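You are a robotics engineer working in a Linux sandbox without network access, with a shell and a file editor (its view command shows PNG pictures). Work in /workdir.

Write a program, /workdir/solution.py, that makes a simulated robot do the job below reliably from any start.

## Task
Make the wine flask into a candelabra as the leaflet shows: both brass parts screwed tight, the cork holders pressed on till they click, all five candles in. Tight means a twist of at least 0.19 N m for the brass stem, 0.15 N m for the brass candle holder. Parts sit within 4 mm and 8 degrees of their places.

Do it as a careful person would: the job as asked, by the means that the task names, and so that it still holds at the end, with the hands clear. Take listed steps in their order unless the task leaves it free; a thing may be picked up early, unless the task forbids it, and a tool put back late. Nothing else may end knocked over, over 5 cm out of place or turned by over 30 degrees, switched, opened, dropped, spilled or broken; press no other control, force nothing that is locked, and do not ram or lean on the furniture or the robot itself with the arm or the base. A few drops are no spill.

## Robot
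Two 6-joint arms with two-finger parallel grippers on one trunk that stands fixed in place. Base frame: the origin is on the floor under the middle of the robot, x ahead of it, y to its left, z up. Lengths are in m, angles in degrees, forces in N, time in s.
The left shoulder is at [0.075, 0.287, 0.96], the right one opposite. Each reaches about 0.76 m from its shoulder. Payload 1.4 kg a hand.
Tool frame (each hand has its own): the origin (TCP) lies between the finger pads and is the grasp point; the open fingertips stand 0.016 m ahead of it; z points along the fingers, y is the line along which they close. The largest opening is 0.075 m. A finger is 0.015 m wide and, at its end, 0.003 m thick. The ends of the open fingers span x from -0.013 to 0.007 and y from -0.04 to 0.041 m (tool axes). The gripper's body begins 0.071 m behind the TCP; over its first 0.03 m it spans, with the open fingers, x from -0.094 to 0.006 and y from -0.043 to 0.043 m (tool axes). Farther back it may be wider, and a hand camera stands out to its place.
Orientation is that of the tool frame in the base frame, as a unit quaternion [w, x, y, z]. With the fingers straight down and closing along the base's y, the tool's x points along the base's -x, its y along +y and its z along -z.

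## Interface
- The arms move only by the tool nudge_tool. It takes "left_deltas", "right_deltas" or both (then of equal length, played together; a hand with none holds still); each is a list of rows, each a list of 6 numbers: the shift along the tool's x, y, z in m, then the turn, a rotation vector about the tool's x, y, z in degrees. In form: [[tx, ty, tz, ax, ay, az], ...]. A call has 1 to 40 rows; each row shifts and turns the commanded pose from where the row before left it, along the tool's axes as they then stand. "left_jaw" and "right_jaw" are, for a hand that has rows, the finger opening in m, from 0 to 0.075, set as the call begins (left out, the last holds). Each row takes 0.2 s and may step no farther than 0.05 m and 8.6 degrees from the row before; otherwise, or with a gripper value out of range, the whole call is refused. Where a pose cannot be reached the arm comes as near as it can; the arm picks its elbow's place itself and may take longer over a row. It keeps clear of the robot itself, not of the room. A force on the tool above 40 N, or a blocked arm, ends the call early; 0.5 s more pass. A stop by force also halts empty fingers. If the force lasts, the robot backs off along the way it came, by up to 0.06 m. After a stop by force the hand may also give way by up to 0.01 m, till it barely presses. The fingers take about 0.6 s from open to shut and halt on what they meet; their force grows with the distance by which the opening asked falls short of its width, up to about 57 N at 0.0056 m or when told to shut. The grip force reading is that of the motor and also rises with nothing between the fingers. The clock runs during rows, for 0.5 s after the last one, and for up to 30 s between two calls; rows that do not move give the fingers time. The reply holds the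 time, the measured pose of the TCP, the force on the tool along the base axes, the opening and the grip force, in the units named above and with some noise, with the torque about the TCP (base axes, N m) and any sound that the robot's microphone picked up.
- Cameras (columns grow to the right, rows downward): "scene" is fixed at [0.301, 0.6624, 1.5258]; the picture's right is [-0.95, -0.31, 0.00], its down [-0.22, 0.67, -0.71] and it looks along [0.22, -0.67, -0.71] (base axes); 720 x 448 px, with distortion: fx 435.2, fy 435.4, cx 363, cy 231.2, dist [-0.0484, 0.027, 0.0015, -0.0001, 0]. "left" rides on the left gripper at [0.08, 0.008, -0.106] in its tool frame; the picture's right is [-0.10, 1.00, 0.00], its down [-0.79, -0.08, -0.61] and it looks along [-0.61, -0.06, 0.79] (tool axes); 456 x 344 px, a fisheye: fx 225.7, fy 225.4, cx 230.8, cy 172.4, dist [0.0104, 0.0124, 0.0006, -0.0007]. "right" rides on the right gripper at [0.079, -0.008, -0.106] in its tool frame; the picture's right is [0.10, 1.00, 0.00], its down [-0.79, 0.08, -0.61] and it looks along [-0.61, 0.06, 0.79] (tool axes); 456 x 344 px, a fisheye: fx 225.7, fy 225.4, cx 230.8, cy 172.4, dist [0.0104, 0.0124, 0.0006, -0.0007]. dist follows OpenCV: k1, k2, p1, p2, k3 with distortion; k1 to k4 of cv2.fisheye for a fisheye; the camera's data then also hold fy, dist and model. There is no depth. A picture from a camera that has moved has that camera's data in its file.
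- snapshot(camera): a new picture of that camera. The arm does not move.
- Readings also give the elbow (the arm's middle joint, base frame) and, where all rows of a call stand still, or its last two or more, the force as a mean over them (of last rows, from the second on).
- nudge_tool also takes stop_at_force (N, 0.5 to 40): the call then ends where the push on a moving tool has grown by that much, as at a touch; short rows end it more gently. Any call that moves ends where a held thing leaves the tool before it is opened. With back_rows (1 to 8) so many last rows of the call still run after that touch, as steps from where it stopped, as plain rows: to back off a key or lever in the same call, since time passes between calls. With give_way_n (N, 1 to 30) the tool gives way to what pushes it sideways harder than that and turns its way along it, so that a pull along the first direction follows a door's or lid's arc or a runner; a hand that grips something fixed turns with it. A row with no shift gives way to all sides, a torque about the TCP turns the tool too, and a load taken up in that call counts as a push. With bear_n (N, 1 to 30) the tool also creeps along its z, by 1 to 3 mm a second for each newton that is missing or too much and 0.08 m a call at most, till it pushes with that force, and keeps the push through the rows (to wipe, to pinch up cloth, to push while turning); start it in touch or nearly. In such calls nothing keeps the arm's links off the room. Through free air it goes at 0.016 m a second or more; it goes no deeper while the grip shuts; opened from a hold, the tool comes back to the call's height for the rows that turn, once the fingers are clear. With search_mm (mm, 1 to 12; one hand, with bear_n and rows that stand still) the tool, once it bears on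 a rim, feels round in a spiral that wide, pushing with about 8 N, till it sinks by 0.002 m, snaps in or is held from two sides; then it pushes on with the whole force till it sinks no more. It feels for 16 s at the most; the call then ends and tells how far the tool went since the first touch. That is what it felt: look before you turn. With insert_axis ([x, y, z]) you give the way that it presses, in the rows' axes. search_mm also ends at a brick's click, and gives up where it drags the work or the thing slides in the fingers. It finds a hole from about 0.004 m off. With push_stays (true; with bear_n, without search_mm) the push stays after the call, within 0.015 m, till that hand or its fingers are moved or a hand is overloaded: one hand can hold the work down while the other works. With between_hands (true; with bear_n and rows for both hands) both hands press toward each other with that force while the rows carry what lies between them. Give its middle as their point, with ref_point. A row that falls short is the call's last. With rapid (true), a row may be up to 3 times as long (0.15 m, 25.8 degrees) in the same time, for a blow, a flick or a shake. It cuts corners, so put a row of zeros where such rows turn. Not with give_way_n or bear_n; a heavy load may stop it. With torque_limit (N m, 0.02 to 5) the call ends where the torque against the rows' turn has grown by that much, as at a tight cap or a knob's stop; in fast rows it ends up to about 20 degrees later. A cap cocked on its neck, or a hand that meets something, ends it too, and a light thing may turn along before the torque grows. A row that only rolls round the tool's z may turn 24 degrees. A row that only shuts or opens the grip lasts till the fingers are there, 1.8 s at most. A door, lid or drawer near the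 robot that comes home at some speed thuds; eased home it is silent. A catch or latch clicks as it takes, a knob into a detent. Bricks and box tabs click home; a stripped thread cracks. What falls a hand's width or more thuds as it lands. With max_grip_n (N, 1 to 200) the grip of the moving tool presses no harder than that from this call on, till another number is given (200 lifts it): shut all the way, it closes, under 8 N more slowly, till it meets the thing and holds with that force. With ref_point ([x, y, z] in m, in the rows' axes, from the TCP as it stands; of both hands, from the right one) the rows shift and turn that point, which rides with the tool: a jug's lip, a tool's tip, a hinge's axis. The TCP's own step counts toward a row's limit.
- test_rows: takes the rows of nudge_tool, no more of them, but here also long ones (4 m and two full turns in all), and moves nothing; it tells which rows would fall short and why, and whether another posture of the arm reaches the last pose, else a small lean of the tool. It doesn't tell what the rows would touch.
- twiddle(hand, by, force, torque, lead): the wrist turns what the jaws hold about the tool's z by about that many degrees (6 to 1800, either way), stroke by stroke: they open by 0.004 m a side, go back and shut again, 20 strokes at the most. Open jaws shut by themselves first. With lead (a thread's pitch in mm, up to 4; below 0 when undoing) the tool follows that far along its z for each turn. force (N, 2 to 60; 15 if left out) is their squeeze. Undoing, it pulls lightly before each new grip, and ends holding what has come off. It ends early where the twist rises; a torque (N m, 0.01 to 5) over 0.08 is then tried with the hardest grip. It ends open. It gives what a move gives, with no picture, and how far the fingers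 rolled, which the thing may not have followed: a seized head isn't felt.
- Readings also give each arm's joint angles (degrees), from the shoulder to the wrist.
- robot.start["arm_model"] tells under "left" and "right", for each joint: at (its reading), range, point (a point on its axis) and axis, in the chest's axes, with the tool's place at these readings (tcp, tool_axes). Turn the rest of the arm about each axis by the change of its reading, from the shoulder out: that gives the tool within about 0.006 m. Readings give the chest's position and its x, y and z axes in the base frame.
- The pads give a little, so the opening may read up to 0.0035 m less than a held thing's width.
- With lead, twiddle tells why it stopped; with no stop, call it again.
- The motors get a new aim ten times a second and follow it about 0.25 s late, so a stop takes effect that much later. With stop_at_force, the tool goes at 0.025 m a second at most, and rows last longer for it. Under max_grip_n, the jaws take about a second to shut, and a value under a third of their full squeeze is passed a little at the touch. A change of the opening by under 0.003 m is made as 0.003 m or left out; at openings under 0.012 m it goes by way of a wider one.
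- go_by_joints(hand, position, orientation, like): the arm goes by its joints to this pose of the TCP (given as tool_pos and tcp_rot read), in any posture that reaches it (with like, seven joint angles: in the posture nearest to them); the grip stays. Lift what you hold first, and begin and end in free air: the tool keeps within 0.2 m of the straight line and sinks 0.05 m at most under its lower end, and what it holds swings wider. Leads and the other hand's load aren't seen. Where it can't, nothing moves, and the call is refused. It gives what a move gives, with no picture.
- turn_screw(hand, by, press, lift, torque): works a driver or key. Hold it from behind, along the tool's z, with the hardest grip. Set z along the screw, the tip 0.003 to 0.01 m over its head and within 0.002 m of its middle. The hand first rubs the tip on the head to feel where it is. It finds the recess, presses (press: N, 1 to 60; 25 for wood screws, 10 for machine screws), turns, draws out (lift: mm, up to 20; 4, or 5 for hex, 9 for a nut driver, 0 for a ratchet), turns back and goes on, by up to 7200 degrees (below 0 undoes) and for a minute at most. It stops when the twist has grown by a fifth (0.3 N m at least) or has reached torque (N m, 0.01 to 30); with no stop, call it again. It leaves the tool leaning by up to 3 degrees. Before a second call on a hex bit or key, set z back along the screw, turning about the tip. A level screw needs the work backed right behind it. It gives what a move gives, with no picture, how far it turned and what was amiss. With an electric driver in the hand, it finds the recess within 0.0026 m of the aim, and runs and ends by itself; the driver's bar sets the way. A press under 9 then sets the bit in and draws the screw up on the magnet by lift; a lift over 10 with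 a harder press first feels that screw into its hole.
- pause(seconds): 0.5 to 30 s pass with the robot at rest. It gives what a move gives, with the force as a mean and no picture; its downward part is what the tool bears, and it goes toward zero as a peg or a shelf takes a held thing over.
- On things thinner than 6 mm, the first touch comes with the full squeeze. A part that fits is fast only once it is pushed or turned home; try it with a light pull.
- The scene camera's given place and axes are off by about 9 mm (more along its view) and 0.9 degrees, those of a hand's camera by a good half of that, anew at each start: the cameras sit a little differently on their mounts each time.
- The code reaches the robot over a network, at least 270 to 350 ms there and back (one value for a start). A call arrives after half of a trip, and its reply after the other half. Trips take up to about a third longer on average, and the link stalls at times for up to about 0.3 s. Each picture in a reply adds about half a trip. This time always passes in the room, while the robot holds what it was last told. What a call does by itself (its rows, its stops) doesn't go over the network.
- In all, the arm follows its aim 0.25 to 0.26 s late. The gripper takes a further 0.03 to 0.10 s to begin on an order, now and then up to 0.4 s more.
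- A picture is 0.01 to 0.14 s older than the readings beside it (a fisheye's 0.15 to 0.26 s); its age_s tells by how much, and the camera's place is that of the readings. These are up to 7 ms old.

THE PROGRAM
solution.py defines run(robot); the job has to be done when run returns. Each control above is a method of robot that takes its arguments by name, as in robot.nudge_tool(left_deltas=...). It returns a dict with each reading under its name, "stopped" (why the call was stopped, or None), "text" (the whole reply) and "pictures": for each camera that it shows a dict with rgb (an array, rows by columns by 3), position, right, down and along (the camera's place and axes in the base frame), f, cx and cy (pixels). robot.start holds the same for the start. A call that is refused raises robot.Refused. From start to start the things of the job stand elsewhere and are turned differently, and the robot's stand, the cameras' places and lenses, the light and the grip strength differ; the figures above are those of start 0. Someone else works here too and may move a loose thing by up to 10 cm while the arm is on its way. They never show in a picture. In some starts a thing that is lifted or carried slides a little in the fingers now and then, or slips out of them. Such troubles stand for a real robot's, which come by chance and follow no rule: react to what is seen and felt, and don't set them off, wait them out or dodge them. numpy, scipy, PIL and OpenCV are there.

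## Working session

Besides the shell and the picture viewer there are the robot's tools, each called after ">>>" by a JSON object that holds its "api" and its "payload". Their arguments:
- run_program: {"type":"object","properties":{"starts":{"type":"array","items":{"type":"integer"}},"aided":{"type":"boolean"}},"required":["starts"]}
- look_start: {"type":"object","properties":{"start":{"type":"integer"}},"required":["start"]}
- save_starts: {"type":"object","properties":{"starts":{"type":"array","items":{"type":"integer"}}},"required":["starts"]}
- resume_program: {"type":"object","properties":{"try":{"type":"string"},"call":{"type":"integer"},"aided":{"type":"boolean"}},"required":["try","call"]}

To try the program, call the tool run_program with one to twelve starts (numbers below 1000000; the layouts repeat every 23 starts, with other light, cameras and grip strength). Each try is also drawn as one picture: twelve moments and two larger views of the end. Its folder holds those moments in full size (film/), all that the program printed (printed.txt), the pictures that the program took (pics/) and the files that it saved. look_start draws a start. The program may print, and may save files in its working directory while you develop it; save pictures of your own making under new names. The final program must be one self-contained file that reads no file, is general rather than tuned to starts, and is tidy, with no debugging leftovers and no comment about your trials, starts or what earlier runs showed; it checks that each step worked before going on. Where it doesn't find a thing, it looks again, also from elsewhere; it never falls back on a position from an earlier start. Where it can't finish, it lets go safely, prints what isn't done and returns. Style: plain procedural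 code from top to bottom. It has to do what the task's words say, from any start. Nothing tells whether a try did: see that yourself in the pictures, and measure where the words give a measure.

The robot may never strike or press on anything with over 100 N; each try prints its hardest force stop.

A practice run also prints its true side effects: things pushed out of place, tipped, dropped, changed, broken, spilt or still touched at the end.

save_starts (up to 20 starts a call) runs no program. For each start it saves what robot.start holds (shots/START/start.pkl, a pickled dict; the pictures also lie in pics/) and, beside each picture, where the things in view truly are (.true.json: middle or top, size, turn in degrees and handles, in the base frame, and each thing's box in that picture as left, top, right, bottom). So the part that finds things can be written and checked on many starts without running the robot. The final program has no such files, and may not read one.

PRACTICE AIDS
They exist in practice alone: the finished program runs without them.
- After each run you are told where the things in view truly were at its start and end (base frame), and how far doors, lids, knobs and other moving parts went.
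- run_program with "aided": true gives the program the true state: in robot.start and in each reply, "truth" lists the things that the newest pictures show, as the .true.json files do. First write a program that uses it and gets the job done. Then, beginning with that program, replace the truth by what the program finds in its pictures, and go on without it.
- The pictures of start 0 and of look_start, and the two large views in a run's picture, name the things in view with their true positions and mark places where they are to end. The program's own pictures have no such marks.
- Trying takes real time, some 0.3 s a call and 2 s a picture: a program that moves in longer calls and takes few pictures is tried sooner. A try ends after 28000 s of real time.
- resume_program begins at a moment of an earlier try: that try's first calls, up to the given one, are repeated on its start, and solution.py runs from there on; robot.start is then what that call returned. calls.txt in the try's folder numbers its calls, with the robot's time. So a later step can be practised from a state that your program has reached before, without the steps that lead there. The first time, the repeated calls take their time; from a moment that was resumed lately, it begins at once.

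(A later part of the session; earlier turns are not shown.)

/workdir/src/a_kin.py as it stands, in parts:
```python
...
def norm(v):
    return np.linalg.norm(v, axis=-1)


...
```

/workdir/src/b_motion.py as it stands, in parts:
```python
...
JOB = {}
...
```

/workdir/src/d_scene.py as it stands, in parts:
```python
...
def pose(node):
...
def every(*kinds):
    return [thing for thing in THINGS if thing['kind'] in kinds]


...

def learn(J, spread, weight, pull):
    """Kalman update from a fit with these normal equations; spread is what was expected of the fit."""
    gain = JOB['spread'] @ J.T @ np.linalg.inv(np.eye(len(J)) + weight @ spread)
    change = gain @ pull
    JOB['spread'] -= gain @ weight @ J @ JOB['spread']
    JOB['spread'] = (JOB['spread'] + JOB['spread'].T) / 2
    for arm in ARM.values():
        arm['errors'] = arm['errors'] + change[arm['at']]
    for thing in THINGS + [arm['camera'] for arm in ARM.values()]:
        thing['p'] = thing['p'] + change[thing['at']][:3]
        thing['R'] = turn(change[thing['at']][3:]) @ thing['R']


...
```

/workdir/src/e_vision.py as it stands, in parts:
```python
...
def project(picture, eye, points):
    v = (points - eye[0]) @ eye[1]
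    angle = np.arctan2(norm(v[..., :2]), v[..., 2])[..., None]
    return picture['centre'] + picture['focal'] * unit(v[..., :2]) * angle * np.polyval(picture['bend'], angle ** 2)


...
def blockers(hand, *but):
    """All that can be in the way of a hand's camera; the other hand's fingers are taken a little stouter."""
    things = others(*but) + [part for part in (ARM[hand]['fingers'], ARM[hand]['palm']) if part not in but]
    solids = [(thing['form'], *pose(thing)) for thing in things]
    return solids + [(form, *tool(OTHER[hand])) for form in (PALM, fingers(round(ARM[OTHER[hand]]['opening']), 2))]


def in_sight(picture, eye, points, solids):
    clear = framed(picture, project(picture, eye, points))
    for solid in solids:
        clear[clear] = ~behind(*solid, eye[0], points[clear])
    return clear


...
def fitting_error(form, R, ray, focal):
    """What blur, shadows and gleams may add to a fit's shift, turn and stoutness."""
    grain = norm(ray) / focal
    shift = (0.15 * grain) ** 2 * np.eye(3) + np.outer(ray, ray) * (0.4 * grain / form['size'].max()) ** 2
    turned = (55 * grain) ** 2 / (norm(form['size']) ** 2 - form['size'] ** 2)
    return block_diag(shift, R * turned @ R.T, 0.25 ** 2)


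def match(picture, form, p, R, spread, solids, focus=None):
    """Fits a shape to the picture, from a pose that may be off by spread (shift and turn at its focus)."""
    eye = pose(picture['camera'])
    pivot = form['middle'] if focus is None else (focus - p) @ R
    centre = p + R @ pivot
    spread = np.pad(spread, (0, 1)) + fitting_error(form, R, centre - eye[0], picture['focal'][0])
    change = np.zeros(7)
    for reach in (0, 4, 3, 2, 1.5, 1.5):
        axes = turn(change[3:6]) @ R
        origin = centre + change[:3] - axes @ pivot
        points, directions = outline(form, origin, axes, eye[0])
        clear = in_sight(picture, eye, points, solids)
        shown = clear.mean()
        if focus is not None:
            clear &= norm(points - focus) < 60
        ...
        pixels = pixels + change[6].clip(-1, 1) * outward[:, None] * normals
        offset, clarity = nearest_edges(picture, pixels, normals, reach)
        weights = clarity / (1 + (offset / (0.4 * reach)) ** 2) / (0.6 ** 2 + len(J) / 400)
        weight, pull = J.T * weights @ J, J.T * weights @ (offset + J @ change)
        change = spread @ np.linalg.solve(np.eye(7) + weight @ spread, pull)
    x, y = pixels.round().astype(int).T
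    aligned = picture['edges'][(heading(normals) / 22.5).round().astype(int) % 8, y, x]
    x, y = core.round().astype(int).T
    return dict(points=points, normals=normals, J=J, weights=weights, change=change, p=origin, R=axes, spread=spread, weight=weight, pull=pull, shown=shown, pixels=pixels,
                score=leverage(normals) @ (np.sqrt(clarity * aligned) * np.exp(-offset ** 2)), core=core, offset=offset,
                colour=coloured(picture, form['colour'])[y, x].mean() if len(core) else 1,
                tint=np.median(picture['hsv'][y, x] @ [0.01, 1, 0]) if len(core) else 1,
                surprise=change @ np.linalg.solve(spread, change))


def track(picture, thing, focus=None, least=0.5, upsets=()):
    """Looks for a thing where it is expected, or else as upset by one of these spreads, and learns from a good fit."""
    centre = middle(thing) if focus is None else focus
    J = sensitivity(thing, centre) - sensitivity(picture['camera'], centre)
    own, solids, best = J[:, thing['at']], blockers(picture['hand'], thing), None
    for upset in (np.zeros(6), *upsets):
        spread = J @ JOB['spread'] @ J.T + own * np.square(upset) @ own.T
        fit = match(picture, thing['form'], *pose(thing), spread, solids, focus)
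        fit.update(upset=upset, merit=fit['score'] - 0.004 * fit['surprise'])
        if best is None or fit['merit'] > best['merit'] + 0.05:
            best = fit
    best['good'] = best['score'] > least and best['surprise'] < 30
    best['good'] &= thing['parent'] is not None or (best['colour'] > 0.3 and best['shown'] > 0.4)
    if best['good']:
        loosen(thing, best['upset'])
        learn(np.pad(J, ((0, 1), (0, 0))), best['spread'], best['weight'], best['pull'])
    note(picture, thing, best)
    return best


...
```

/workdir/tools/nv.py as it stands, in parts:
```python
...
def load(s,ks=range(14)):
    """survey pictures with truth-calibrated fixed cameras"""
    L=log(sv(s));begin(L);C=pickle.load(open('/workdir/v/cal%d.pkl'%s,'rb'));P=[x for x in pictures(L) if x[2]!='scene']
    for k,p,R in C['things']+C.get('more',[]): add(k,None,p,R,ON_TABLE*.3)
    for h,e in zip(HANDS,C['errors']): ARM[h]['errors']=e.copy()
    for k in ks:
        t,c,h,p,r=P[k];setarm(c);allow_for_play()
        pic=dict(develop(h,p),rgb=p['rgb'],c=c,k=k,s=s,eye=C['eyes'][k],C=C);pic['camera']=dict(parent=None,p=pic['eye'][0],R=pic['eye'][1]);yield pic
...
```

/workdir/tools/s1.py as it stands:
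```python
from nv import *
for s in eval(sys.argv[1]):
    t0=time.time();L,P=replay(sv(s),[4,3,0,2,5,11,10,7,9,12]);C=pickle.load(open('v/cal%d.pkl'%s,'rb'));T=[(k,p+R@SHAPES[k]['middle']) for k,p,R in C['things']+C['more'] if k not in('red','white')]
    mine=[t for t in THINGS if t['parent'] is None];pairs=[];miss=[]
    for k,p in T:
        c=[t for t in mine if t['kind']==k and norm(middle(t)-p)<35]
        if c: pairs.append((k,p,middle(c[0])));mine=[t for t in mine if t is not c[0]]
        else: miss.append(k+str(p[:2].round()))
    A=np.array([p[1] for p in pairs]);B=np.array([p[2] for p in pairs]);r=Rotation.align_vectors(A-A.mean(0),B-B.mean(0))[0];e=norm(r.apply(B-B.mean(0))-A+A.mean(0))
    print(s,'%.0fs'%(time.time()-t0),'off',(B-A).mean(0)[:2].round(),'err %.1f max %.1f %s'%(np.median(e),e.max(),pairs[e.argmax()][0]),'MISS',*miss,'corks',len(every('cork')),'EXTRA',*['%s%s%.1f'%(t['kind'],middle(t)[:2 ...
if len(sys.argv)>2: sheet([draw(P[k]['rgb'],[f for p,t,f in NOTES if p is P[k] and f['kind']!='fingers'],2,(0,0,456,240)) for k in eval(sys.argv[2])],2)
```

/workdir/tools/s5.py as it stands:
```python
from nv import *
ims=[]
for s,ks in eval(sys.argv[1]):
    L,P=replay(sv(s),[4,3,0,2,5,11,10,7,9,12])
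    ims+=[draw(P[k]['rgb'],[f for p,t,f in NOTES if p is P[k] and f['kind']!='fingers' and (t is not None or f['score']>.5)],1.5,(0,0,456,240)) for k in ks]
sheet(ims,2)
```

```bash
cd /workdir && python3 - <<'E'
s=open('src/d_scene.py').read()
s=s.replace('''def learn(J, spread, weight, pull):
    """Kalman update from a fit with these normal equations; spread is what was expected of the fit."""
    gain = JOB['spread'] @ J.T @ np.linalg.inv(np.eye(len(J)) + weight @ spread)
''','''def learn(J, weight, pull, error):
    """Kalman update from a fit with these normal equations and this error of its own."""
    gain = JOB['spread'] @ J.T @ np.linalg.inv(np.eye(len(J)) + weight @ (J @ JOB['spread'] @ J.T + error))
''')
open('src/d_scene.py','w').write(s)
s=open('src/e_vision.py').read()
s=s.replace('''    spread = np.pad(spread, (0, 1)) + fitting_error(form, R, centre - eye[0], picture['focal'][0])
''','''    error = fitting_error(form, R, centre - eye[0], picture['focal'][0])
    spread = np.pad(spread, (0, 1)) + error
''').replace("spread=spread, weight","error=error, weight")
s=s.replace('''        learn(np.pad(J, ((0, 1), (0, 0))), best['spread'], best['weight'], best['pull'])
''','''        doubt = max(1, 9 - 10 * best['score']) * max(1, best['surprise'] / 6)
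        learn(np.pad(J, ((0, 1), (0, 0))), best['weight'] / doubt, best['pull'] / doubt, best['error'] * doubt)
''')
open('src/e_vision.py','w').write(s)
E
./par tools/s1.py;  ./py tools/s5.py "[(9,[1,3,4,9]),(16,[4,6,8,9])]"
```

```text
0 5s off [ 9. -3.] err 0.5 max 0.9 holder MISS corks 3 EXTRA cork[ 511. -261.]2.9 cork[ 396. -373.]2.9 cork[ 669. -508.]0.8
2 6s off [-0.  4.] err 0.7 max 1.3 dish MISS corks 3 EXTRA cork[389. -92.]2.8 cork[ 416. -386.]2.8 cork[ 492. -430.]2.7
4 6s off [5. 7.] err 1.0 max 2.6 rack MISS corks 4 EXTRA
6 6s off [-3. -1.] err 1.0 max 2.2 rack MISS corks 4 EXTRA
8 5s off [-6. -0.] err 1.0 max 2.1 rack MISS corks 3 EXTRA cork[ 601. -195.]2.8 cork[ 345. -290.]2.6 cork[ 691. -118.]1.5
10 6s off [-4.  7.] err 0.9 max 2.1 rack MISS corks 4 EXTRA
12 6s off [ 3. -1.] err 0.6 max 1.1 cork MISS corks 4 EXTRA
14 6s off [-3. -7.] err 0.6 max 1.5 holder MISS pan[632. -83.] corks 4 EXTRA
16 7s off [ 4. -7.] err 0.9 max 2.7 stem MISS corks 4 EXTRA
18 5s off [-2.  3.] err 0.9 max 3.1 rack MISS corks 4 EXTRA
20 6s off [-12.   2.] err 0.4 max 1.6 rack MISS corks 4 EXTRA
22 6s off [-6.  1.] err 0.9 max 1.7 cork MISS corks 4 EXTRA
1 6s off [-4. -4.] err 1.1 max 3.6 holder MISS corks 4 EXTRA
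3 6s off [-8. -4.] err 0.6 max 1.4 rack MISS corks 4 EXTRA
5 7s off [ 3. -5.] err 0.7 max 1.9 holder MISS corks 4 EXTRA
7 6s off [6. 2.] err 0.8 max 1.3 stem MISS corks 4 EXTRA
9 6s off [0. 5.] err 0.9 max 1.9 dish MISS pale[674. 126.] corks 4 EXTRA dark[670. 134.]2.6
11 5s off [ 4. -1.] err 0.6 max 1.8 rack MISS corks 4 EXTRA
13 7s off [-4. -8.] err 1.4 max 2.4 rack MISS corks 4 EXTRA
15 8s off [-8. -8.] err 0.7 max 1.7 holder MISS corks 4 EXTRA
17 6s off [ 6. -5.] err 0.5 max 1.1 holder MISS corks 4 EXTRA
19 6s off [-1. -5.] err 0.5 max 1.6 rack MISS cork[555. -62.] corks 2 EXTRA cork[ 277. -231.]2.9 cork[ 499. -296.]2.9
21 7s off [6. 5.] err 0.8 max 1.7 holder MISS corks 4 EXTRA
```

View /workdir/v/a.png

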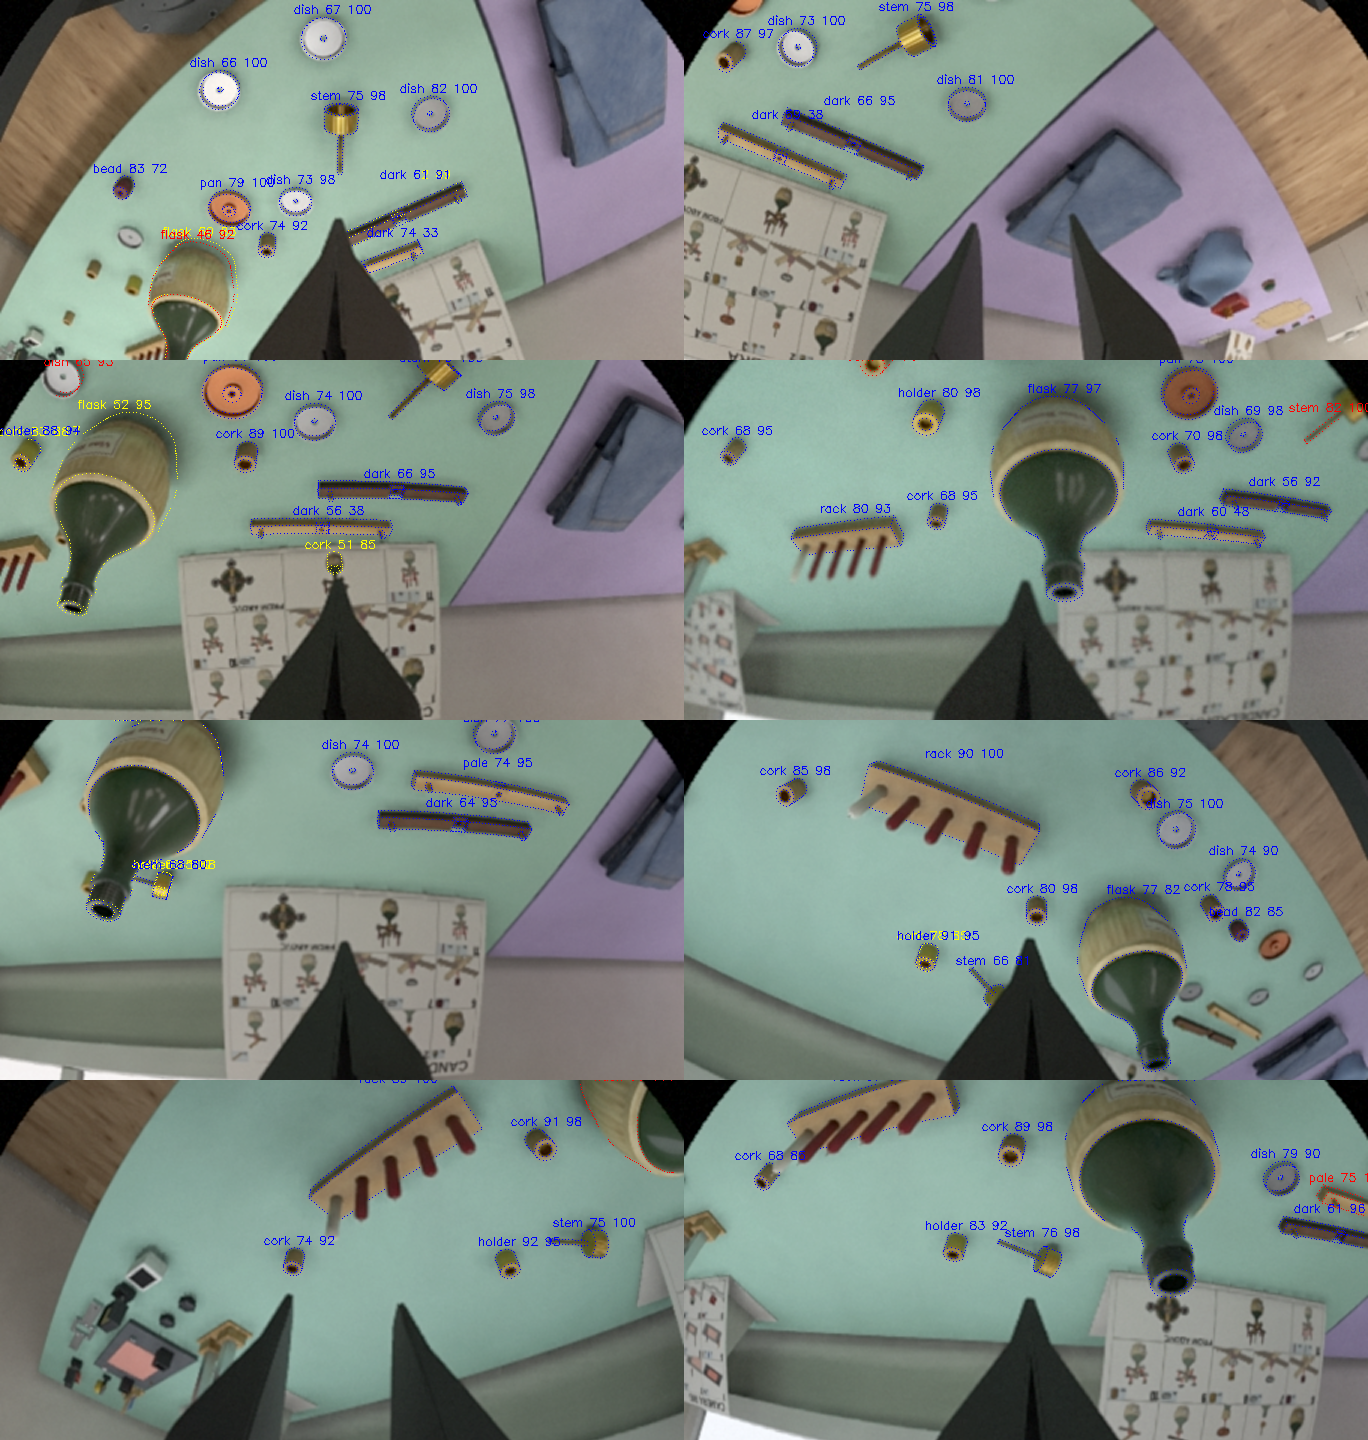

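```bash
cd /workdir && cat > tools/s7.py <<'E'
from nv import *
V={'pale':[],'dark':[]}
for s in range(0,23):
    for pic in load(s,[0,2,3,4,5,11,12]):
        for t in every('pale','dark'):
            eye=pic['eye'];p,R=pose(t)
            if norm(p-eye[0])>560: continue
            core=p+t['form']['core']@R.T;c=in_sight(pic,eye,core,blockers(pic['hand'],t))
            if c.mean()<.8: continue
            x,y=project(pic,eye,core[c]).round().astype(int).T
            V[t['kind']].append(np.median(pic['hsv'][y,x,2]))
for k,v in V.items(): print(k,len(v),np.percentile(v,[0,2,10,50,90,98,100]))
E
./py tools/s7.py
```

```text
pale 102 [0.77 0.79 0.9  0.99 1.06 1.09 1.18]
dark 92 [0.32 0.34 0.37 0.43 0.48 0.52 0.55]
```

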